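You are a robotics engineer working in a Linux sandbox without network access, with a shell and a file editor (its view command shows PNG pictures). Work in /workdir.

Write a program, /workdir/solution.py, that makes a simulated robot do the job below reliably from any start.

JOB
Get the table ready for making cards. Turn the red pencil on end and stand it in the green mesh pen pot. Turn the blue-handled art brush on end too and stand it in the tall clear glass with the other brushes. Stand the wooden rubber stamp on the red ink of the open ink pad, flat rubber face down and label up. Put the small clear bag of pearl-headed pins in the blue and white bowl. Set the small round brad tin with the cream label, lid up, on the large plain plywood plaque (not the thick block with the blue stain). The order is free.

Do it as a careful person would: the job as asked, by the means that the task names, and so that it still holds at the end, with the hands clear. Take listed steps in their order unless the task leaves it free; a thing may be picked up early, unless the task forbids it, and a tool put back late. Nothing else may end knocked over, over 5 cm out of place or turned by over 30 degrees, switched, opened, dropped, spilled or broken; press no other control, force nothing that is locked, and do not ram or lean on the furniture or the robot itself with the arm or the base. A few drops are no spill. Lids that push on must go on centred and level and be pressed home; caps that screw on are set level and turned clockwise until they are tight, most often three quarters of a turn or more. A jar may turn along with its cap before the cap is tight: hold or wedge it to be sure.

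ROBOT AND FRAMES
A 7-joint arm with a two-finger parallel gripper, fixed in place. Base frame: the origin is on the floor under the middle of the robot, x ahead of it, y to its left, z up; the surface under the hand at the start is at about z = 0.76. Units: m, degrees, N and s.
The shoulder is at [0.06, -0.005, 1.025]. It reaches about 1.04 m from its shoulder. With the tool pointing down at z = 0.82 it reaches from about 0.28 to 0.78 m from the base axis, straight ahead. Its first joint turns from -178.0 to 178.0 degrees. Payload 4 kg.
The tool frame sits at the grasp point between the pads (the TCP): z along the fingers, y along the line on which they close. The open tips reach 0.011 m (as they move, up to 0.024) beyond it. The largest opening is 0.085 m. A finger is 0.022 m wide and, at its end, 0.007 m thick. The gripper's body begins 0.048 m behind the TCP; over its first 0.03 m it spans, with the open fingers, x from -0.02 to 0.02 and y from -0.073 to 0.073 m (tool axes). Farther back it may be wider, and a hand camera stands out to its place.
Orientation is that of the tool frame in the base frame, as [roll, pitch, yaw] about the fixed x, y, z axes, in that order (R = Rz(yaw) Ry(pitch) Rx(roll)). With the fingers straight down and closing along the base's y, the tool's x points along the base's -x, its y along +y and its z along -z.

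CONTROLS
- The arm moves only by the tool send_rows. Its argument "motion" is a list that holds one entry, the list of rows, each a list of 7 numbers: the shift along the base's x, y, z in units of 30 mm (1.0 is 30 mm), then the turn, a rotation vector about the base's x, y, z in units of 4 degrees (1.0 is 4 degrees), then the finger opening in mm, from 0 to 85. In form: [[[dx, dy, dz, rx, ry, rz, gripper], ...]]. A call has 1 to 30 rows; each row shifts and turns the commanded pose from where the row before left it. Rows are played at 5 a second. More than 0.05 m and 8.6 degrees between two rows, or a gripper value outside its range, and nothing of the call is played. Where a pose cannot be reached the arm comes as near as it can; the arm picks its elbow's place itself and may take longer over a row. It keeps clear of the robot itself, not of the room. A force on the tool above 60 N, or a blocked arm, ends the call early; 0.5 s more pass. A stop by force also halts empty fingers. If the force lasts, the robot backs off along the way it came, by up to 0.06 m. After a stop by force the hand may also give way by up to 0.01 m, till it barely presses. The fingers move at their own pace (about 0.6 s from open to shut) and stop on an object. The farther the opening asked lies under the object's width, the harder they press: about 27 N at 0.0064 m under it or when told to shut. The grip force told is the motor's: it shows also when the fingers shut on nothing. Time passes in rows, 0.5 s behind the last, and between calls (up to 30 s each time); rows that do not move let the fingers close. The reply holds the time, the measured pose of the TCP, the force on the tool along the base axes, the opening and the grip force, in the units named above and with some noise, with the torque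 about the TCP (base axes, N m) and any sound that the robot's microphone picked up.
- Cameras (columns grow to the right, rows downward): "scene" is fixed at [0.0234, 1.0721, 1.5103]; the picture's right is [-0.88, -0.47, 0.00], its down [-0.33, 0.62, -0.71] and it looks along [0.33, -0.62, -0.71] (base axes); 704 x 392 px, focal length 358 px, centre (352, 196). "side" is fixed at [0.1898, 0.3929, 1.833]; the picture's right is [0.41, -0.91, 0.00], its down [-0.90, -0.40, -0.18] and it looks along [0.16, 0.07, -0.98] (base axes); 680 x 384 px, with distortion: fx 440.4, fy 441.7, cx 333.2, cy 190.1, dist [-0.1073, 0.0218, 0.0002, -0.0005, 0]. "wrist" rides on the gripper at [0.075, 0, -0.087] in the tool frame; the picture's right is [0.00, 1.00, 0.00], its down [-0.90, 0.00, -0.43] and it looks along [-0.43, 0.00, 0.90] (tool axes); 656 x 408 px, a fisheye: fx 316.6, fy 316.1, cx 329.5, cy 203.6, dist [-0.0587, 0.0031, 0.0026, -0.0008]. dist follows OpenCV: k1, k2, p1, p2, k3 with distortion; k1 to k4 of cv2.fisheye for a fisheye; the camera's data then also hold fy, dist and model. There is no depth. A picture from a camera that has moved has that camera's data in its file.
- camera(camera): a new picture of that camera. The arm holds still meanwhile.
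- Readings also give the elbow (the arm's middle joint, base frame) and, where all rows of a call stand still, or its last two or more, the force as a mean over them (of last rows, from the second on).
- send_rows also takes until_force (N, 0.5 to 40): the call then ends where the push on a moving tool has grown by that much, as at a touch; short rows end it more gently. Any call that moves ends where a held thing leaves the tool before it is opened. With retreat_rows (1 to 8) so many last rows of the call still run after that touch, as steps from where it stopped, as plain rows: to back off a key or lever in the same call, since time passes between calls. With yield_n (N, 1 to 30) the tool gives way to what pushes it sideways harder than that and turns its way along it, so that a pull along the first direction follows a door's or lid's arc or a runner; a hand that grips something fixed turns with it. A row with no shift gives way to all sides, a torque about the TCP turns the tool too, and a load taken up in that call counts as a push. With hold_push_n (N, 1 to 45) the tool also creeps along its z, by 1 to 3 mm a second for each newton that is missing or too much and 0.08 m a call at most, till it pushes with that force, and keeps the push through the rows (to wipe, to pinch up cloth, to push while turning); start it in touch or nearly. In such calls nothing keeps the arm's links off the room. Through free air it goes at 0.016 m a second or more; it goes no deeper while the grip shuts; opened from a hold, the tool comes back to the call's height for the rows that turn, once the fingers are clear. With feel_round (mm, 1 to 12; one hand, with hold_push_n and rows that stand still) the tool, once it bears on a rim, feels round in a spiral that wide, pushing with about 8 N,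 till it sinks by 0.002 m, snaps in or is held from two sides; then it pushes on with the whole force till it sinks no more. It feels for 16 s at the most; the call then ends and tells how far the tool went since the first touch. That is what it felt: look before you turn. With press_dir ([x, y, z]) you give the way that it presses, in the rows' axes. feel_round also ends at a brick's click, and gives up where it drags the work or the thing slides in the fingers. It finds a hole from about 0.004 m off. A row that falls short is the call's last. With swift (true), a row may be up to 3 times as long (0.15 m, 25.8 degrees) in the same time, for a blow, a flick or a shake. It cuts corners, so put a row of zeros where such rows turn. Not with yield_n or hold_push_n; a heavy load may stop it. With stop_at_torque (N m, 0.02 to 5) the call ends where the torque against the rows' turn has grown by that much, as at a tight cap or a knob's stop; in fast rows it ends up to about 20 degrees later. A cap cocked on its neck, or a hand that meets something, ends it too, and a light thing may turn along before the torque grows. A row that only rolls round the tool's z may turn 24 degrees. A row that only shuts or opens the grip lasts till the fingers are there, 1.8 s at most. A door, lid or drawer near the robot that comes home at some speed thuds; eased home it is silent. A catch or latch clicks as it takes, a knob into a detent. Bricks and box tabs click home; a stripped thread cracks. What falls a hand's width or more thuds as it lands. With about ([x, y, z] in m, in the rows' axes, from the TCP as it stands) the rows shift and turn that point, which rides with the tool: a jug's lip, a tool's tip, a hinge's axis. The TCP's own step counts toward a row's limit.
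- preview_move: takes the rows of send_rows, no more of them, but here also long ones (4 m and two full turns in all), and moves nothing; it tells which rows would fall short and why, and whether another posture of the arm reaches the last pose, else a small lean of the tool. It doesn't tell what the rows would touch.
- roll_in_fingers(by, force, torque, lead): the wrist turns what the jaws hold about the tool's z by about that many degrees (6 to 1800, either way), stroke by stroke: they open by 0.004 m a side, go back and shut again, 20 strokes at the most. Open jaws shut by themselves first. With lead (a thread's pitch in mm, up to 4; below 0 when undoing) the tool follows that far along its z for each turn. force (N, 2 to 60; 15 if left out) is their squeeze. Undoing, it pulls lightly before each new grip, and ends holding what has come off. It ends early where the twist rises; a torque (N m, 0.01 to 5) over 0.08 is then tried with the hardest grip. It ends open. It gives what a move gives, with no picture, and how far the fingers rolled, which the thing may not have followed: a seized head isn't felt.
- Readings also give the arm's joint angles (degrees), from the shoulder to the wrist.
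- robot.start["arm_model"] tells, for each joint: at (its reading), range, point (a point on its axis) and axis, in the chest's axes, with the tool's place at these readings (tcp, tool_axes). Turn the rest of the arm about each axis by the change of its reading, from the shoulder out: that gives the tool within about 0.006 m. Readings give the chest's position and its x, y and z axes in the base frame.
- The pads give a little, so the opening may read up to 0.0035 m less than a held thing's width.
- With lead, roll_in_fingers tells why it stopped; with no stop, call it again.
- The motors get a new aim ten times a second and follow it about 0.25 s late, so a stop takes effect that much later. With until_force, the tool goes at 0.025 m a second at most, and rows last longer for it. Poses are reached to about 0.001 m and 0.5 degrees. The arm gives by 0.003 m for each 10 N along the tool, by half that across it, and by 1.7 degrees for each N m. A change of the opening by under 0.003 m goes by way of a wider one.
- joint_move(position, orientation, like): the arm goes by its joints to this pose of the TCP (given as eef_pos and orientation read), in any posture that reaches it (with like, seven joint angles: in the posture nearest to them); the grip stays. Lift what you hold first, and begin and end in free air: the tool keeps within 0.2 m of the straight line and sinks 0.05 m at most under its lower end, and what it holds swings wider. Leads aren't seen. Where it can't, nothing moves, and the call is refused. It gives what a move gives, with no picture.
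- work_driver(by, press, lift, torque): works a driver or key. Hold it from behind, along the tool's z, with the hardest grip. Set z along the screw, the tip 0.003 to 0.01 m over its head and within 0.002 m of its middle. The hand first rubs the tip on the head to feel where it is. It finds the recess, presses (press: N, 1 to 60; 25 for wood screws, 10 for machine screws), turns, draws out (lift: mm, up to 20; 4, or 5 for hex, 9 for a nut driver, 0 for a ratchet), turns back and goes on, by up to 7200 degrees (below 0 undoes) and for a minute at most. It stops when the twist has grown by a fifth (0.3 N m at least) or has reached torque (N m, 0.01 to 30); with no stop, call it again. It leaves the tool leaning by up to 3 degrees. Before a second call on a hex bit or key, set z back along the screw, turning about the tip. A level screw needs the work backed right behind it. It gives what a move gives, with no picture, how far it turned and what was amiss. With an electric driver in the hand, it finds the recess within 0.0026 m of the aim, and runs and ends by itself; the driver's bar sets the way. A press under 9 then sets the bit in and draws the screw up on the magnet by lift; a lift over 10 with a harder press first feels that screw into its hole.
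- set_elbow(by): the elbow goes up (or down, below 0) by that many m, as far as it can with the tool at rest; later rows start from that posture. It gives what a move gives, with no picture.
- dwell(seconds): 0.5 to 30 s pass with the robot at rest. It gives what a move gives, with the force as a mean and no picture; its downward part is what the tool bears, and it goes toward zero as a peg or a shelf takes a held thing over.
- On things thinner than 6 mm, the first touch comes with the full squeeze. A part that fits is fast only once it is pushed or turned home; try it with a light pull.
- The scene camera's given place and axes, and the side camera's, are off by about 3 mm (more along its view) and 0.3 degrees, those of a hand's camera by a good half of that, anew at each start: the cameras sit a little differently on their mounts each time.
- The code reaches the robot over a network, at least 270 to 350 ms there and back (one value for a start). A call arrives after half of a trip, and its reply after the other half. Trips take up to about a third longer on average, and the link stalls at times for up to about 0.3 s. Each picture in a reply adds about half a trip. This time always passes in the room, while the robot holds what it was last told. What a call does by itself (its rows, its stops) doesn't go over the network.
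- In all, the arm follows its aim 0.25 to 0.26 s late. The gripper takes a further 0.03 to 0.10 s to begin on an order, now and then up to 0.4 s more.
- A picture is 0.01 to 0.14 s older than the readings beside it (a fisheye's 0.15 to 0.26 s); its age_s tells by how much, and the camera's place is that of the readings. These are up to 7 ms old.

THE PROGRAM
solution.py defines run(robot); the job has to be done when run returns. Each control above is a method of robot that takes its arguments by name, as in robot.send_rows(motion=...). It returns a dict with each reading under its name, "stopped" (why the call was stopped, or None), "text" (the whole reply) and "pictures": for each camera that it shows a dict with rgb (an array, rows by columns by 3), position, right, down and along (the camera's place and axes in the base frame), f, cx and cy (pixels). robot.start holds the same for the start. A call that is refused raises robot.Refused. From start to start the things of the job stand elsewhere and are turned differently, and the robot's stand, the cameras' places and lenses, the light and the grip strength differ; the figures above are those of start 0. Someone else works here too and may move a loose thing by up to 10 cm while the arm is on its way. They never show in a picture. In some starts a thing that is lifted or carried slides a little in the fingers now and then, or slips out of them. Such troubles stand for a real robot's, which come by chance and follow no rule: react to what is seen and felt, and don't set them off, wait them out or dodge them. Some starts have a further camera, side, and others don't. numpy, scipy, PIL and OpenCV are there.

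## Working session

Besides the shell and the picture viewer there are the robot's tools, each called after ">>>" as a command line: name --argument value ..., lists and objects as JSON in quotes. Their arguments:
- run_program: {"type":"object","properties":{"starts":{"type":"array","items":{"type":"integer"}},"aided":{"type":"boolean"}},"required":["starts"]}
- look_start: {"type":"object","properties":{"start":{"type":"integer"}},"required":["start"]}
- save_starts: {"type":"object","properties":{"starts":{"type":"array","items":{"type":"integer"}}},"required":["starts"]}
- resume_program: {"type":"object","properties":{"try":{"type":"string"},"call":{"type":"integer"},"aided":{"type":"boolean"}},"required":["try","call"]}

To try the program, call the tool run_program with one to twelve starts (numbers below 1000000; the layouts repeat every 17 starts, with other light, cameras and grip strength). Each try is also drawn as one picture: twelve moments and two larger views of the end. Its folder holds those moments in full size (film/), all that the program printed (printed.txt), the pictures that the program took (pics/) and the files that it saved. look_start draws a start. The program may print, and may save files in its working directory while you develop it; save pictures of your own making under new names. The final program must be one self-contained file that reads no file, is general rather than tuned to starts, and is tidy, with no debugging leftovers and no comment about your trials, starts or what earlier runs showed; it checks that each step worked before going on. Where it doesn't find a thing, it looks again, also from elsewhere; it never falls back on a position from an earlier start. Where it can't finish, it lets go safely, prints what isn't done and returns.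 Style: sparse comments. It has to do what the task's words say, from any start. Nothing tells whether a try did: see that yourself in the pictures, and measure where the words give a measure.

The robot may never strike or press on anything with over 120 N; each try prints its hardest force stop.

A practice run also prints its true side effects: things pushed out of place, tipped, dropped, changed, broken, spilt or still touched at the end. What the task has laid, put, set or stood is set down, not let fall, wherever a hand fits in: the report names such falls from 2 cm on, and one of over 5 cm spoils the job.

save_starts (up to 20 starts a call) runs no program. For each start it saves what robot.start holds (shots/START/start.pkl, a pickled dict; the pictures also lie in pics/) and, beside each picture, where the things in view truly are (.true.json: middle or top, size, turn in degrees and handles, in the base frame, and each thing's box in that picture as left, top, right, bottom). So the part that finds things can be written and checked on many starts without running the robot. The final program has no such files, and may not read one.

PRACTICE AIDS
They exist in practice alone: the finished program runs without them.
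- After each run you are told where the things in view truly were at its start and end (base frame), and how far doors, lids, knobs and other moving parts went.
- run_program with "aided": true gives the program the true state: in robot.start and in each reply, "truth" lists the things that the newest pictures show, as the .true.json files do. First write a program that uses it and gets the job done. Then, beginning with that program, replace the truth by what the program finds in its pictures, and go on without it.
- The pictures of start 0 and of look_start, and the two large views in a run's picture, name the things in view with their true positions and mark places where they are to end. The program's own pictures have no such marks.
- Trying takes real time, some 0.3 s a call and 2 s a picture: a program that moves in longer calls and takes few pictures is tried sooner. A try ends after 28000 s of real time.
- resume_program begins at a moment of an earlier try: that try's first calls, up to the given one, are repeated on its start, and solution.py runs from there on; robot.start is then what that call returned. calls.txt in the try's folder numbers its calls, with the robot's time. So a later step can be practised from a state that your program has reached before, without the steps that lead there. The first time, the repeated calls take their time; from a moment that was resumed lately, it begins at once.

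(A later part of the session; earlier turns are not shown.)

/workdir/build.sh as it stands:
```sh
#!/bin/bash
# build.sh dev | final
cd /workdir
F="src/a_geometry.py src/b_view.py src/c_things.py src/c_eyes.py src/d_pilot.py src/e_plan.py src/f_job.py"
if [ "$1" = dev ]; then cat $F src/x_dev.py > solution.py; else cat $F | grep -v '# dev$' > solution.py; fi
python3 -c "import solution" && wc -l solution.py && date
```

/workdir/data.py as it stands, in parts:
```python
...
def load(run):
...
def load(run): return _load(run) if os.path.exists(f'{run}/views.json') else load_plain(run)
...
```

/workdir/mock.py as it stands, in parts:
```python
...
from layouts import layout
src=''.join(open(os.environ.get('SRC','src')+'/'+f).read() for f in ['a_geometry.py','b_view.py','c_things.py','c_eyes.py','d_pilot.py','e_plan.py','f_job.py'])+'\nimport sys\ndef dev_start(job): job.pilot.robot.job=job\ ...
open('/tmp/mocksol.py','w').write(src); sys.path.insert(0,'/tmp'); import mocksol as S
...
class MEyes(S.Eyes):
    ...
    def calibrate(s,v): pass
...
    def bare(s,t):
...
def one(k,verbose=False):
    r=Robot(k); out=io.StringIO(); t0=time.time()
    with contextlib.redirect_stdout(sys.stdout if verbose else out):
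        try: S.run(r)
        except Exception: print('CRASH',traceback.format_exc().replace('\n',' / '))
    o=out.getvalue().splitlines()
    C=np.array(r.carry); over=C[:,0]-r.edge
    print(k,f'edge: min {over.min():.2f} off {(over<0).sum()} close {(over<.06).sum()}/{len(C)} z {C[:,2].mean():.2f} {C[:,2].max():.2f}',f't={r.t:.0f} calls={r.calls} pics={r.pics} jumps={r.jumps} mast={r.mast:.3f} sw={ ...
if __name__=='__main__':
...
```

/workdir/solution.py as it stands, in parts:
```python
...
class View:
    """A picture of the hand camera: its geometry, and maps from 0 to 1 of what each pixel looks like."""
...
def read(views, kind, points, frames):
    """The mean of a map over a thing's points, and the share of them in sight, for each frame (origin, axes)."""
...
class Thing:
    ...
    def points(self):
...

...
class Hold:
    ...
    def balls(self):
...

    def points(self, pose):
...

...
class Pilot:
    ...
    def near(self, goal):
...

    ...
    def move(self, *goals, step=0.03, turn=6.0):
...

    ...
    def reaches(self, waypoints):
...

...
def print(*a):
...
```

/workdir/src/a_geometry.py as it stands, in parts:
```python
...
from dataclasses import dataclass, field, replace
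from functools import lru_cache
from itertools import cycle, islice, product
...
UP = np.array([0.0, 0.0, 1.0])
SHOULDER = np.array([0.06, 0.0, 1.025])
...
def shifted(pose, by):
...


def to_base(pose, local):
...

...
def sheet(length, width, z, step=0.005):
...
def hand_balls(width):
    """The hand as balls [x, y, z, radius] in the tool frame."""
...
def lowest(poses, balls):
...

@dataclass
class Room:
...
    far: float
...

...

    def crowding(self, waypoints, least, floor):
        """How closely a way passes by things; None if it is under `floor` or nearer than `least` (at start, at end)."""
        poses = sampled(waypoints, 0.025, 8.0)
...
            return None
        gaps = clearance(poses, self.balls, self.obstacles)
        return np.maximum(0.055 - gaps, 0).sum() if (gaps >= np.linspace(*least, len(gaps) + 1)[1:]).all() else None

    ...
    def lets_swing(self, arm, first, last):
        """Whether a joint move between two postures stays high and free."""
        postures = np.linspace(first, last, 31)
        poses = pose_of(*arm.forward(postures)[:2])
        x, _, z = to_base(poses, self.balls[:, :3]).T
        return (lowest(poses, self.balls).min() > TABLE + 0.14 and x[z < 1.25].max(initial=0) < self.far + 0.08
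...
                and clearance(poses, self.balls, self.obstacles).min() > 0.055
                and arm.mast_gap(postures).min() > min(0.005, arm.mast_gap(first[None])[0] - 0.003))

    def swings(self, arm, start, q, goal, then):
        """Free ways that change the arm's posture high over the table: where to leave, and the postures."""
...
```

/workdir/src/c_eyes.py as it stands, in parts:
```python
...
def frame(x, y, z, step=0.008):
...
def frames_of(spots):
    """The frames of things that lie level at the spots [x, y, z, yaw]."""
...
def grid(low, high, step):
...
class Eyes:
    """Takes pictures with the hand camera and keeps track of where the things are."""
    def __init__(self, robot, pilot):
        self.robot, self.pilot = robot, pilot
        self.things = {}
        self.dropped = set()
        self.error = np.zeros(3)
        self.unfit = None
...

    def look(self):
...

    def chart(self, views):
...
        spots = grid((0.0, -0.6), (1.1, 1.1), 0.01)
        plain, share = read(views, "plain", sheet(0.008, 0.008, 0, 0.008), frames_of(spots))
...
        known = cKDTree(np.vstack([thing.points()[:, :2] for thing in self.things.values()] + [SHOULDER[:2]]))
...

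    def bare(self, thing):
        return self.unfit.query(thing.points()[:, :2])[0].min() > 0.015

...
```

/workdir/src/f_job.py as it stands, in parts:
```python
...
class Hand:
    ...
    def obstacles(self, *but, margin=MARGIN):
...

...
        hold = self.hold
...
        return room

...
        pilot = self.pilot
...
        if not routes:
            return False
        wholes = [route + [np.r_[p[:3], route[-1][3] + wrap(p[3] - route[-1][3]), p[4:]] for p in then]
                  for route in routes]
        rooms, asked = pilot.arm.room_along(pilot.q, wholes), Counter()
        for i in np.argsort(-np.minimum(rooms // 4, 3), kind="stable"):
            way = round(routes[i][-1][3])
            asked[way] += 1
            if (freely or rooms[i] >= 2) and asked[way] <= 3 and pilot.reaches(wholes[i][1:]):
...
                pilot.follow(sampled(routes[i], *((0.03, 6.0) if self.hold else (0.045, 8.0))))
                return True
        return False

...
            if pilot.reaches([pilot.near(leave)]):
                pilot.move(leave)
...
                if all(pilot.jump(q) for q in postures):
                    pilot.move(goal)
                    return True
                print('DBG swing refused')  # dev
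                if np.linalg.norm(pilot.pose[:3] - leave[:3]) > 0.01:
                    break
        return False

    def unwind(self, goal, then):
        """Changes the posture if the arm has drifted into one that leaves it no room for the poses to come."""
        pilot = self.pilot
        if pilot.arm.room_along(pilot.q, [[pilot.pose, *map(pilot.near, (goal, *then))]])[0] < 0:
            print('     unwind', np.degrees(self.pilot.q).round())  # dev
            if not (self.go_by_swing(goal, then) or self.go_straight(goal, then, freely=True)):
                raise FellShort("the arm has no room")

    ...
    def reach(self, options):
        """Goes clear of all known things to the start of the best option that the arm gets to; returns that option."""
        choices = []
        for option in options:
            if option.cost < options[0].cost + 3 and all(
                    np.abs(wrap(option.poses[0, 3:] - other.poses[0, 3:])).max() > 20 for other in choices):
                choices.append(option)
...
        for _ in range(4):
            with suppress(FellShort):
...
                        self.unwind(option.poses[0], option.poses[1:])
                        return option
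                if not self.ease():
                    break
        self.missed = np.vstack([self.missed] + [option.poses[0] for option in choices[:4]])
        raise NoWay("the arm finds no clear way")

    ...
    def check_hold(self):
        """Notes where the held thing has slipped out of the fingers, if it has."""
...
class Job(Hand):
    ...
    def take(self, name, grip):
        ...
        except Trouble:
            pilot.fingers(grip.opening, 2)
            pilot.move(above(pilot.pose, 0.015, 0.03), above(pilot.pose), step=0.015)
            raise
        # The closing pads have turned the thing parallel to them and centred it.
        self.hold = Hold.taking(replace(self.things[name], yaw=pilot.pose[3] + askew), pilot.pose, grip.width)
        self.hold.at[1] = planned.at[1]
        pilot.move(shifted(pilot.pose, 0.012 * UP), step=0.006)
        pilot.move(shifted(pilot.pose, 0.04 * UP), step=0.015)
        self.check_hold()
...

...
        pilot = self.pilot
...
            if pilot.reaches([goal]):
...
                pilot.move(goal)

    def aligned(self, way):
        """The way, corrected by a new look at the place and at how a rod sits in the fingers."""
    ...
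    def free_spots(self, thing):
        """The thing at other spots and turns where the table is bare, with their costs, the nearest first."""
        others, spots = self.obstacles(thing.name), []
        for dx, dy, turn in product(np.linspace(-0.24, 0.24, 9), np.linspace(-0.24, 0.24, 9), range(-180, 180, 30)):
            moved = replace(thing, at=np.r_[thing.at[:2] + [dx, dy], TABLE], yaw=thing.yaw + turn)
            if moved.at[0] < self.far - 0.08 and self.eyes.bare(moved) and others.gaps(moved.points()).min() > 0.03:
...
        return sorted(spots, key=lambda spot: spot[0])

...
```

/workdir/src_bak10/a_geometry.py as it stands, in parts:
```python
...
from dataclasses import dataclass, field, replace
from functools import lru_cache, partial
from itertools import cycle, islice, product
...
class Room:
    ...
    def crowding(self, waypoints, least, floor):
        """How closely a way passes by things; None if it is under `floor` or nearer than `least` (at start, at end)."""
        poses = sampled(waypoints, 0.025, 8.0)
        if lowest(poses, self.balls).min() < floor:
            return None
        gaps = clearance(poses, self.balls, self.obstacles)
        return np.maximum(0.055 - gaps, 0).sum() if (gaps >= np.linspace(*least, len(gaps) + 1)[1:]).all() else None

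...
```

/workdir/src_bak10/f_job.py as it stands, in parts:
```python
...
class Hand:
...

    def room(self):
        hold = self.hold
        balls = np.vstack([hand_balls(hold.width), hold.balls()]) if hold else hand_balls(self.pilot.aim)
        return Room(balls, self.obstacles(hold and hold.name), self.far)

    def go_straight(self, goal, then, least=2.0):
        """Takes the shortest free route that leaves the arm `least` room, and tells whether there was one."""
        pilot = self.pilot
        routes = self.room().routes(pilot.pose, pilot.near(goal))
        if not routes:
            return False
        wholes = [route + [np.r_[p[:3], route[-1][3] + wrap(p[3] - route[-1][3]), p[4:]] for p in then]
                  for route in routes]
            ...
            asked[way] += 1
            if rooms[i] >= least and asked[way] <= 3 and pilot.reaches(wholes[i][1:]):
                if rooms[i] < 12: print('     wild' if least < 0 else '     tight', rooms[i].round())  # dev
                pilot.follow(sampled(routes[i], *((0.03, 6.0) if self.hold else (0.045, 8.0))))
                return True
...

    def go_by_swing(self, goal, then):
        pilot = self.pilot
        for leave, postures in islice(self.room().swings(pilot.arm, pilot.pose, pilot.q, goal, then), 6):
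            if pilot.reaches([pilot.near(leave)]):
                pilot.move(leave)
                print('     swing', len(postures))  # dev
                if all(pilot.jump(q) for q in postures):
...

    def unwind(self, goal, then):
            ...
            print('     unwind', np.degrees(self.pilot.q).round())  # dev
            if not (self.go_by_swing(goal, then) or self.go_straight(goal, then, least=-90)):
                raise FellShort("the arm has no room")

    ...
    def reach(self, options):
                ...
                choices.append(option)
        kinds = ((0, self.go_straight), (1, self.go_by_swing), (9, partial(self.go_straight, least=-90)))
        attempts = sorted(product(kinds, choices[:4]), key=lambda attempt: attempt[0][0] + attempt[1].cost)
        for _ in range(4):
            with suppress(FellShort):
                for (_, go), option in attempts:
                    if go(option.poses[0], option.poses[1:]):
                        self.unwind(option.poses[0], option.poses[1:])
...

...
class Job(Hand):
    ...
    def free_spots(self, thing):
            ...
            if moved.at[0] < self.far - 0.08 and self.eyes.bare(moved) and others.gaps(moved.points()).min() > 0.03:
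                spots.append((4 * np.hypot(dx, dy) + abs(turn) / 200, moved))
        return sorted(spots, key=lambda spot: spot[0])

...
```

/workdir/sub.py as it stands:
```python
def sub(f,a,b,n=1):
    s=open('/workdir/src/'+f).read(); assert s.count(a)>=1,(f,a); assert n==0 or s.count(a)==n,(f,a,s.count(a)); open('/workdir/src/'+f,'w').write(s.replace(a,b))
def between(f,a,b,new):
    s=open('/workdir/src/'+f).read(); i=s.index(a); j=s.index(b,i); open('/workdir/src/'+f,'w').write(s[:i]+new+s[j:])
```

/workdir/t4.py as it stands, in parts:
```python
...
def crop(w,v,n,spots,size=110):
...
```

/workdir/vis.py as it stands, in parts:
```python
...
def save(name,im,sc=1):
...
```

View /workdir/v/m.png

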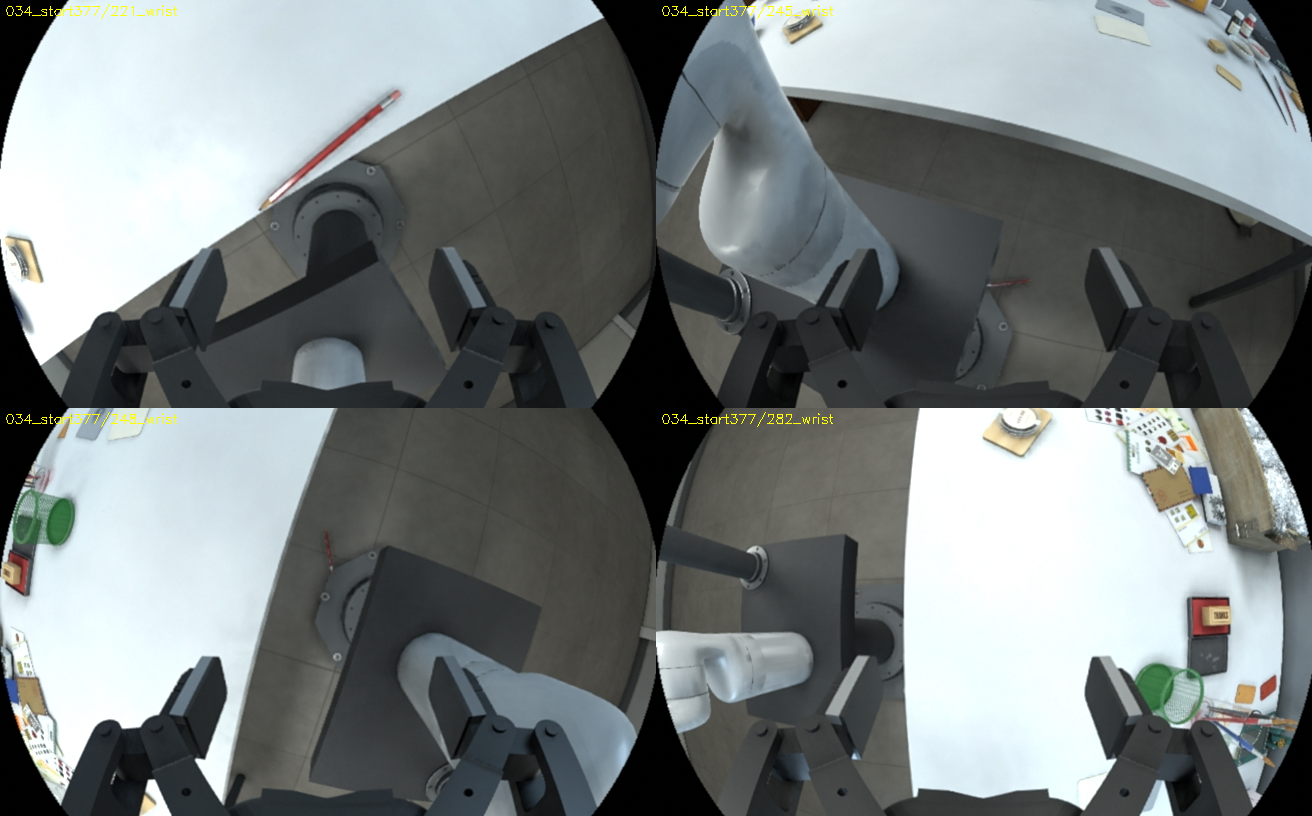

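```bash
cd /workdir && export OMP_NUM_THREADS=1 OPENBLAS_NUM_THREADS=1 && diff -rq src src_bak10; cat > /tmp/e5.py <<'EOF'
import sys; sys.path.insert(0,'/workdir')
from sub import *
between('a_geometry.py','class Room:','    def crowding(self','''@dataclass
class Room:
    """Finds ways for the hand between the things on the table; the point `load` of the tool stays beyond x = near."""
    balls: np.ndarray
    obstacles: Obstacles
    far: float
    load: tuple = (0, 0, 0)
    near: float = -np.inf

    def over_table(self, poses):
        return to_base(poses, np.array([self.load]))[..., 0].min() > self.near

''')
sub('a_geometry.py','        if lowest(poses, self.balls).min() < floor:\n','        if lowest(poses, self.balls).min() < floor or not self.over_table(poses):\n')
sub('a_geometry.py','and poses[:, 0].min() > 0.1 and poses[:, 2].max() < 1.45\n','and poses[:, 0].min() > 0.1 and poses[:, 2].max() < 1.45 and self.over_table(poses)\n')
sub('c_eyes.py','        self.unfit = None\n','        self.unfit = None\n        self.edge = 0.0\n')
between('c_eyes.py','    def chart(self, views):','    def bare(self','''    def chart(self, views):
        """Notes the table's near edge, and where there is no bare table, leaving aside the known things."""
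        spots = grid((0.0, -0.6), (1.1, 1.1), 0.01)
        plain, share = read(views, "plain", sheet(0.008, 0.008, 0, 0.008), frames_of(spots))
        bare = plain * share > 0.55
        known = cKDTree(np.vstack([thing.points()[:, :2] for thing in self.things.values()] + [SHOULDER[:2]]))
        self.unfit = cKDTree(spots[~bare & (known.query(spots[:, :2])[0] > 0.025), :2])
        xs = np.unique(spots[:, 0])
        widths = (spots[bare, :1] == xs).sum(0)
        self.edge = min([xs[np.argmax(widths > 0.5 * widths.max())]] + [thing.at[0] for thing in self.things.values()])
        print('     edge', self.edge)  # dev

''')
between('f_job.py','    def room(self):','        if not routes:','''    def room(self, goal=None):
        """The room for the hand; on the way to a goal, what it holds is kept well over the table."""
        hold = self.hold
        if not hold:
            return Room(hand_balls(self.pilot.aim), self.obstacles(), self.far)
        room = Room(np.vstack([hand_balls(hold.width), hold.balls()]), self.obstacles(hold.name), self.far, hold.at)
        if goal is not None:
            room.near = min(self.eyes.edge + 0.08, hold.frame(self.pilot.pose)[0][0], hold.frame(goal)[0][0]) - 0.012
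        return room

    def go_straight(self, goal, then, freely=False):
        """Takes the shortest free route and tells whether there was one; `freely` admits awkward ones too."""
        pilot = self.pilot
        routes = self.room(None if freely else goal).routes(pilot.pose, pilot.near(goal))
''')
sub('f_job.py','if rooms[i] >= least and asked','if (freely or rooms[i] >= 2) and asked')
sub('f_job.py',"if rooms[i] < 12: print('     wild' if least < 0 else '     tight', rooms[i].round())  # dev","if freely or rooms[i] < 5: print('     wild' if freely else '     tight', rooms[i].round())  # dev")
sub('f_job.py','''    def go_by_swing(self, goal, then):
        pilot = self.pilot
        for leave, postures in islice(self.room().swings(pilot.arm, pilot.pose, pilot.q, goal, then), 6):''','''    def go_by_swing(self, goal, then, freely=False):
        pilot, room = self.pilot, self.room(None if freely else goal)
        for leave, postures in islice(room.swings(pilot.arm, pilot.pose, pilot.q, goal, then), 6):''')
sub('f_job.py',"print('     swing', len(postures))  # dev","print('     swing', len(postures), 'free' * freely)  # dev")
sub('f_job.py','self.go_straight(goal, then, least=-90)','self.go_straight(goal, then, freely=True)')
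sub('f_job.py','''        kinds = ((0, self.go_straight), (1, self.go_by_swing), (9, partial(self.go_straight, least=-90)))
        attempts = sorted(product(kinds, choices[:4]), key=lambda attempt: attempt[0][0] + attempt[1].cost)
        for _ in range(4):
            with suppress(FellShort):
                for (_, go), option in attempts:
                    if go(option.poses[0], option.poses[1:]):''','''        attempts = sorted(product(choices[:4], (self.go_straight, self.go_by_swing)),
                          key=lambda attempt: attempt[0].cost + (attempt[1] == self.go_by_swing))
        for _ in range(4):
            with suppress(FellShort):
                for freely, (option, go) in product((False, True), attempts):
                    if go(option.poses[0], option.poses[1:], freely):''')
sub('a_geometry.py','from functools import lru_cache, partial','from functools import lru_cache')
sub('f_job.py','''        pilot.move(shifted(pilot.pose, 0.04 * UP), step=0.015)
        self.check_hold()

''','''        pilot.move(shifted(pilot.pose, 0.04 * UP), step=0.015)
        self.check_hold()
        self.leave_edge()

    def leave_edge(self):
        """Brings a thing that was taken near the table's edge farther in, if the way is free."""
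        pilot = self.pilot
        short = self.eyes.edge + 0.1 - self.hold.frame(pilot.pose)[0][0]
        goal = shifted(pilot.pose, [short, 0, 0])
        if short > 0.02 and self.room().crowding([pilot.pose, goal], (0.01, 0.02), 0) is not None:
            if pilot.reaches([goal]):
                print('     leave edge', round(short, 3))  # dev
                pilot.move(goal)

''')
sub('f_job.py','''                spots.append((4 * np.hypot(dx, dy) + abs(turn) / 200, moved))''','''                brink = max(0, self.eyes.edge + 0.1 - moved.at[0])
                spots.append((4 * np.hypot(dx, dy) + abs(turn) / 200 + 20 * brink, moved))''')
s=open('/workdir/mock.py').read()
s=s.replace("def chart(s,v): s.unfit=1","def chart(s,v): s.unfit=1; s.edge=s.robot.edge")
s=s.replace("'unw',","'free',sum('free' in l for l in o),'unw',")
open('/workdir/mock.py','w').write(s)
EOF
python3 /tmp/e5.py; grep -n partial src/*.py; awk 'length>120 && !/# dev$/' src/[a-f]*.py; ./build.sh dev; cat > t82.py <<'EOF'
import json,glob,os,sys,numpy as np
from PIL import Image
import solution as S
S.print=lambda *a: None
for d in sorted(glob.glob('runs/031_start*')+glob.glob('runs/027_start*')+glob.glob('runs/024_start*')):
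    L=json.load(open(d+'/views.json')); fs=sorted(glob.glob(d+'/pics/*_wrist.png'),key=lambda f:int(os.path.basename(f).split('_')[0]))
    fs=fs[len(fs)-len(L):]
    views=[]
    for l,f in zip(L[:6],fs):
        pic={k:np.array(v) if isinstance(v,list) else v for k,v in l['pic'].items()}; pic['rgb']=np.array(Image.open(f).convert('RGB'))
        views.append(S.View(pic,np.array(l['pose']),l['width'],np.zeros(3)))
    e=S.Eyes(None,None); e.chart(views)
    print(d[-3:], round(e.edge,3), round(L[7]['things']['tin'][0]-.415,3),end=' | ')
EOF
python3 t82.py
```

```text
1910 solution.py
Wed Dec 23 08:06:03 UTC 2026
314 0.18 0.192 | 322 0.23 0.241 | 323 0.18 0.191 | 324 0.18 0.191 | 325 0.19 0.191 | 326 0.28 0.291 | 327 0.19 0.19 | 328 0.19 0.192 | 341 0.18 0.189 | 342 0.18 0.192 | 343 0.28 0.293 | 344 0.18 0.191 | 345 0.19 0.192 | 346 0.18 0.191 | 347 0.24 0.241 | 348 0.18 0.191 | 349 0.23 0.243 | 350 0.18 0.191 | 351 0.23 0.241 | 352 0.23 0.242 | 353 0.18 0.192 | 356 0.23 0.241 | 358 0.18 0.189 | 359 0.18 0.192 | 361 0.19 0.191 | 362 0.19 0.193 | 366 0.24 0.242 | 367 0.18 0.19 | 
```

```bash
cd /workdir && export OMP_NUM_THREADS=1 OPENBLAS_NUM_THREADS=1 && time python3 mock.py 0 17 2>&1 | cut -c1-260
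```

```text
1 edge: min 0.01 off 0 close 42/404 z 0.88 1.08 t=336 calls=146 pics=68 jumps=7 mast=0.034 sw=33 low=1.17 cpu=20 placed=5 wild 0 free 0 unw 0 ['brush'] ['st1.54', 'ti0.0', 'ba2.36', 'br0.56', 'pe2.34'] [] []
0 edge: min 0.02 off 0 close 35/430 z 0.89 1.11 t=315 calls=135 pics=68 jumps=0 mast=0.008 sw=40 low=1.15 cpu=21 placed=5 wild 0 free 0 unw 0 ['brush'] ['st1.29', 'ti0.17', 'ba3.55', 'br3.28', 'pe1.19'] [] []
2 edge: min 0.10 off 0 close 0/395 z 0.92 1.11 t=294 calls=122 pics=64 jumps=2 mast=0.036 sw=36 low=1.16 cpu=14 placed=5 wild 0 free 0 unw 0 [] ['st0.5', 'ti0.32', 'ba1.98', 'br0.4', 'pe0.08'] [] []
3 edge: min 0.01 off 0 close 8/443 z 0.90 1.13 t=344 calls=148 pics=68 jumps=7 mast=0.061 sw=46 low=1.12 cpu=19 placed=5 wild 0 free 0 unw 0 ['brush'] ['st0.61', 'ti0.0', 'ba1.97', 'br0.3', 'pe0.03'] [] []
5 edge: min 0.05 off 0 close 38/415 z 0.89 1.11 t=332 calls=142 pics=68 jumps=4 mast=0.038 sw=46 low=1.13 cpu=19 placed=5 wild 0 free 0 unw 0 ['brush'] ['st1.71', 'ti0.18', 'ba2.56', 'br0.65', 'pe0.28'] [] []
4 edge: min 0.04 off 0 close 35/384 z 0.88 1.09 t=363 calls=151 pics=73 jumps=7 mast=-0.022 sw=52 low=1.18 cpu=30 placed=5 wild 1 free 0 unw 1 ['brush'] ['st3.64', 'ti0.0', 'ba3.1', 'br0.46', 'pe1.81'] [] []
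7 edge: min 0.05 off 0 close 32/392 z 0.91 1.11 t=285 calls=120 pics=64 jumps=1 mast=0.034 sw=52 low=1.13 cpu=13 placed=5 wild 0 free 0 unw 0 [] ['st0.67', 'ti0.18', 'ba2.57', 'br0.3', 'pe0.23'] [] []
6 edge: min 0.02 off 0 close 43/419 z 0.88 1.05 t=317 calls=138 pics=68 jumps=1 mast=0.051 sw=37 low=1.16 cpu=18 placed=5 wild 0 free 0 unw 0 ['brush'] ['st0.73', 'ti0.0', 'ba4.9', 'br0.83', 'pe0.28'] [] []
8 edge: min 0.03 off 0 close 7/359 z 0.89 1.16 t=307 calls=127 pics=64 jumps=6 mast=0.028 sw=40 low=1.18 cpu=20 placed=5 wild 1 free 0 unw 0 [] ['st3.29', 'ti0.0', 'ba2.74', 'br1.61', 'pe0.29'] [] []
9 edge: min 0.04 off 0 close 39/420 z 0.89 1.06 t=351 calls=146 pics=68 jumps=4 mast=0.052 sw=50 low=1.12 cpu=34 placed=5 wild 0 free 0 unw 0 ['brush'] ['st3.53', 'ti0.18', 'ba2.29', 'br0.47', 'pe0.03'] [] ["DBG 23 [  0.51    0.29    0.869 -60.     38.      0.
10 edge: min 0.03 off 0 close 7/486 z 0.86 1.06 t=391 calls=174 pics=76 jumps=4 mast=0.044 sw=46 low=1.14 cpu=39 placed=5 wild 0 free 0 unw 0 ['stamp', 'brush', 'pencil'] ['st1.78', 'ti0.0', 'ba2.85', 'br0.51', 'pe0.23'] [] []
11 edge: min 0.05 off 0 close 21/410 z 0.90 1.11 t=318 calls=138 pics=68 jumps=1 mast=0.046 sw=30 low=1.18 cpu=32 placed=5 wild 0 free 0 unw 0 ['pencil'] ['st1.09', 'ti0.18', 'ba5.06', 'br0.5', 'pe0.53'] [] []
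12 edge: min 0.04 off 0 close 7/383 z 0.88 1.11 t=303 calls=135 pics=68 jumps=0 mast=0.047 sw=47 low=1.16 cpu=22 placed=5 wild 0 free 0 unw 0 ['brush'] ['st0.76', 'ti0.25', 'ba1.88', 'br0.75', 'pe0.03'] [] []
13 edge: min 0.06 off 0 close 6/369 z 0.87 1.05 t=314 calls=138 pics=68 jumps=2 mast=0.039 sw=43 low=1.18 cpu=21 placed=5 wild 1 free 0 unw 0 ['brush'] ['st0.91', 'ti0.0', 'ba1.99', 'br0.75', 'pe0.64'] [] []
14 edge: min 0.06 off 0 close 6/395 z 0.88 1.11 t=325 calls=143 pics=68 jumps=4 mast=0.034 sw=36 low=1.17 cpu=17 placed=5 wild 0 free 0 unw 0 ['brush'] ['st1.62', 'ti0.0', 'ba2.5', 'br0.5', 'pe0.23'] [] []
15 edge: min 0.07 off 0 close 0/490 z 0.86 1.05 t=389 calls=170 pics=76 jumps=2 mast=0.059 sw=43 low=1.16 cpu=31 placed=5 wild 0 free 0 unw 0 ['stamp', 'brush', 'pencil'] ['st0.7', 'ti0.0', 'ba1.98', 'br2.01', 'pe0.23'] [] []
16 edge: min 0.06 off 0 close 6/415 z 0.88 1.16 t=328 calls=139 pics=67 jumps=2 mast=0.068 sw=37 low=1.18 cpu=23 placed=5 wild 0 free 0 unw 0 ['brush'] ['st2.9', 'ti0.0', 'ba1.98', 'br1.47', 'pe0.18'] [] []
real	3m16.861s
user	6m28.681s
sys	0m0.133s
```

```bash
cd /workdir && rm -rf src_bak11 && cp -r src src_bak11 && ./build.sh dev && cat > endpics.py <<'EOF'
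import sys,glob
from PIL import Image,ImageDraw
ds=sorted(glob.glob(f'runs/{sys.argv[1]}_start*'))
W=Image.new('RGB',(4*400,((len(ds)+3)//4)*250))
for i,d in enumerate(ds):
    im=Image.open(d+'/film.png').convert('RGB'); w,h=im.size
    c=im.crop((w//2,600,w,h)).resize((400,250)); ImageDraw.Draw(c).text((3,3),d[-3:],fill='white'); W.paste(c,((i%4)*400,(i//4)*250))
W.save('v/ends.png')
EOF
python3 endpics.py 034
```

```text
1910 solution.py
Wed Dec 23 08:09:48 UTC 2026
```

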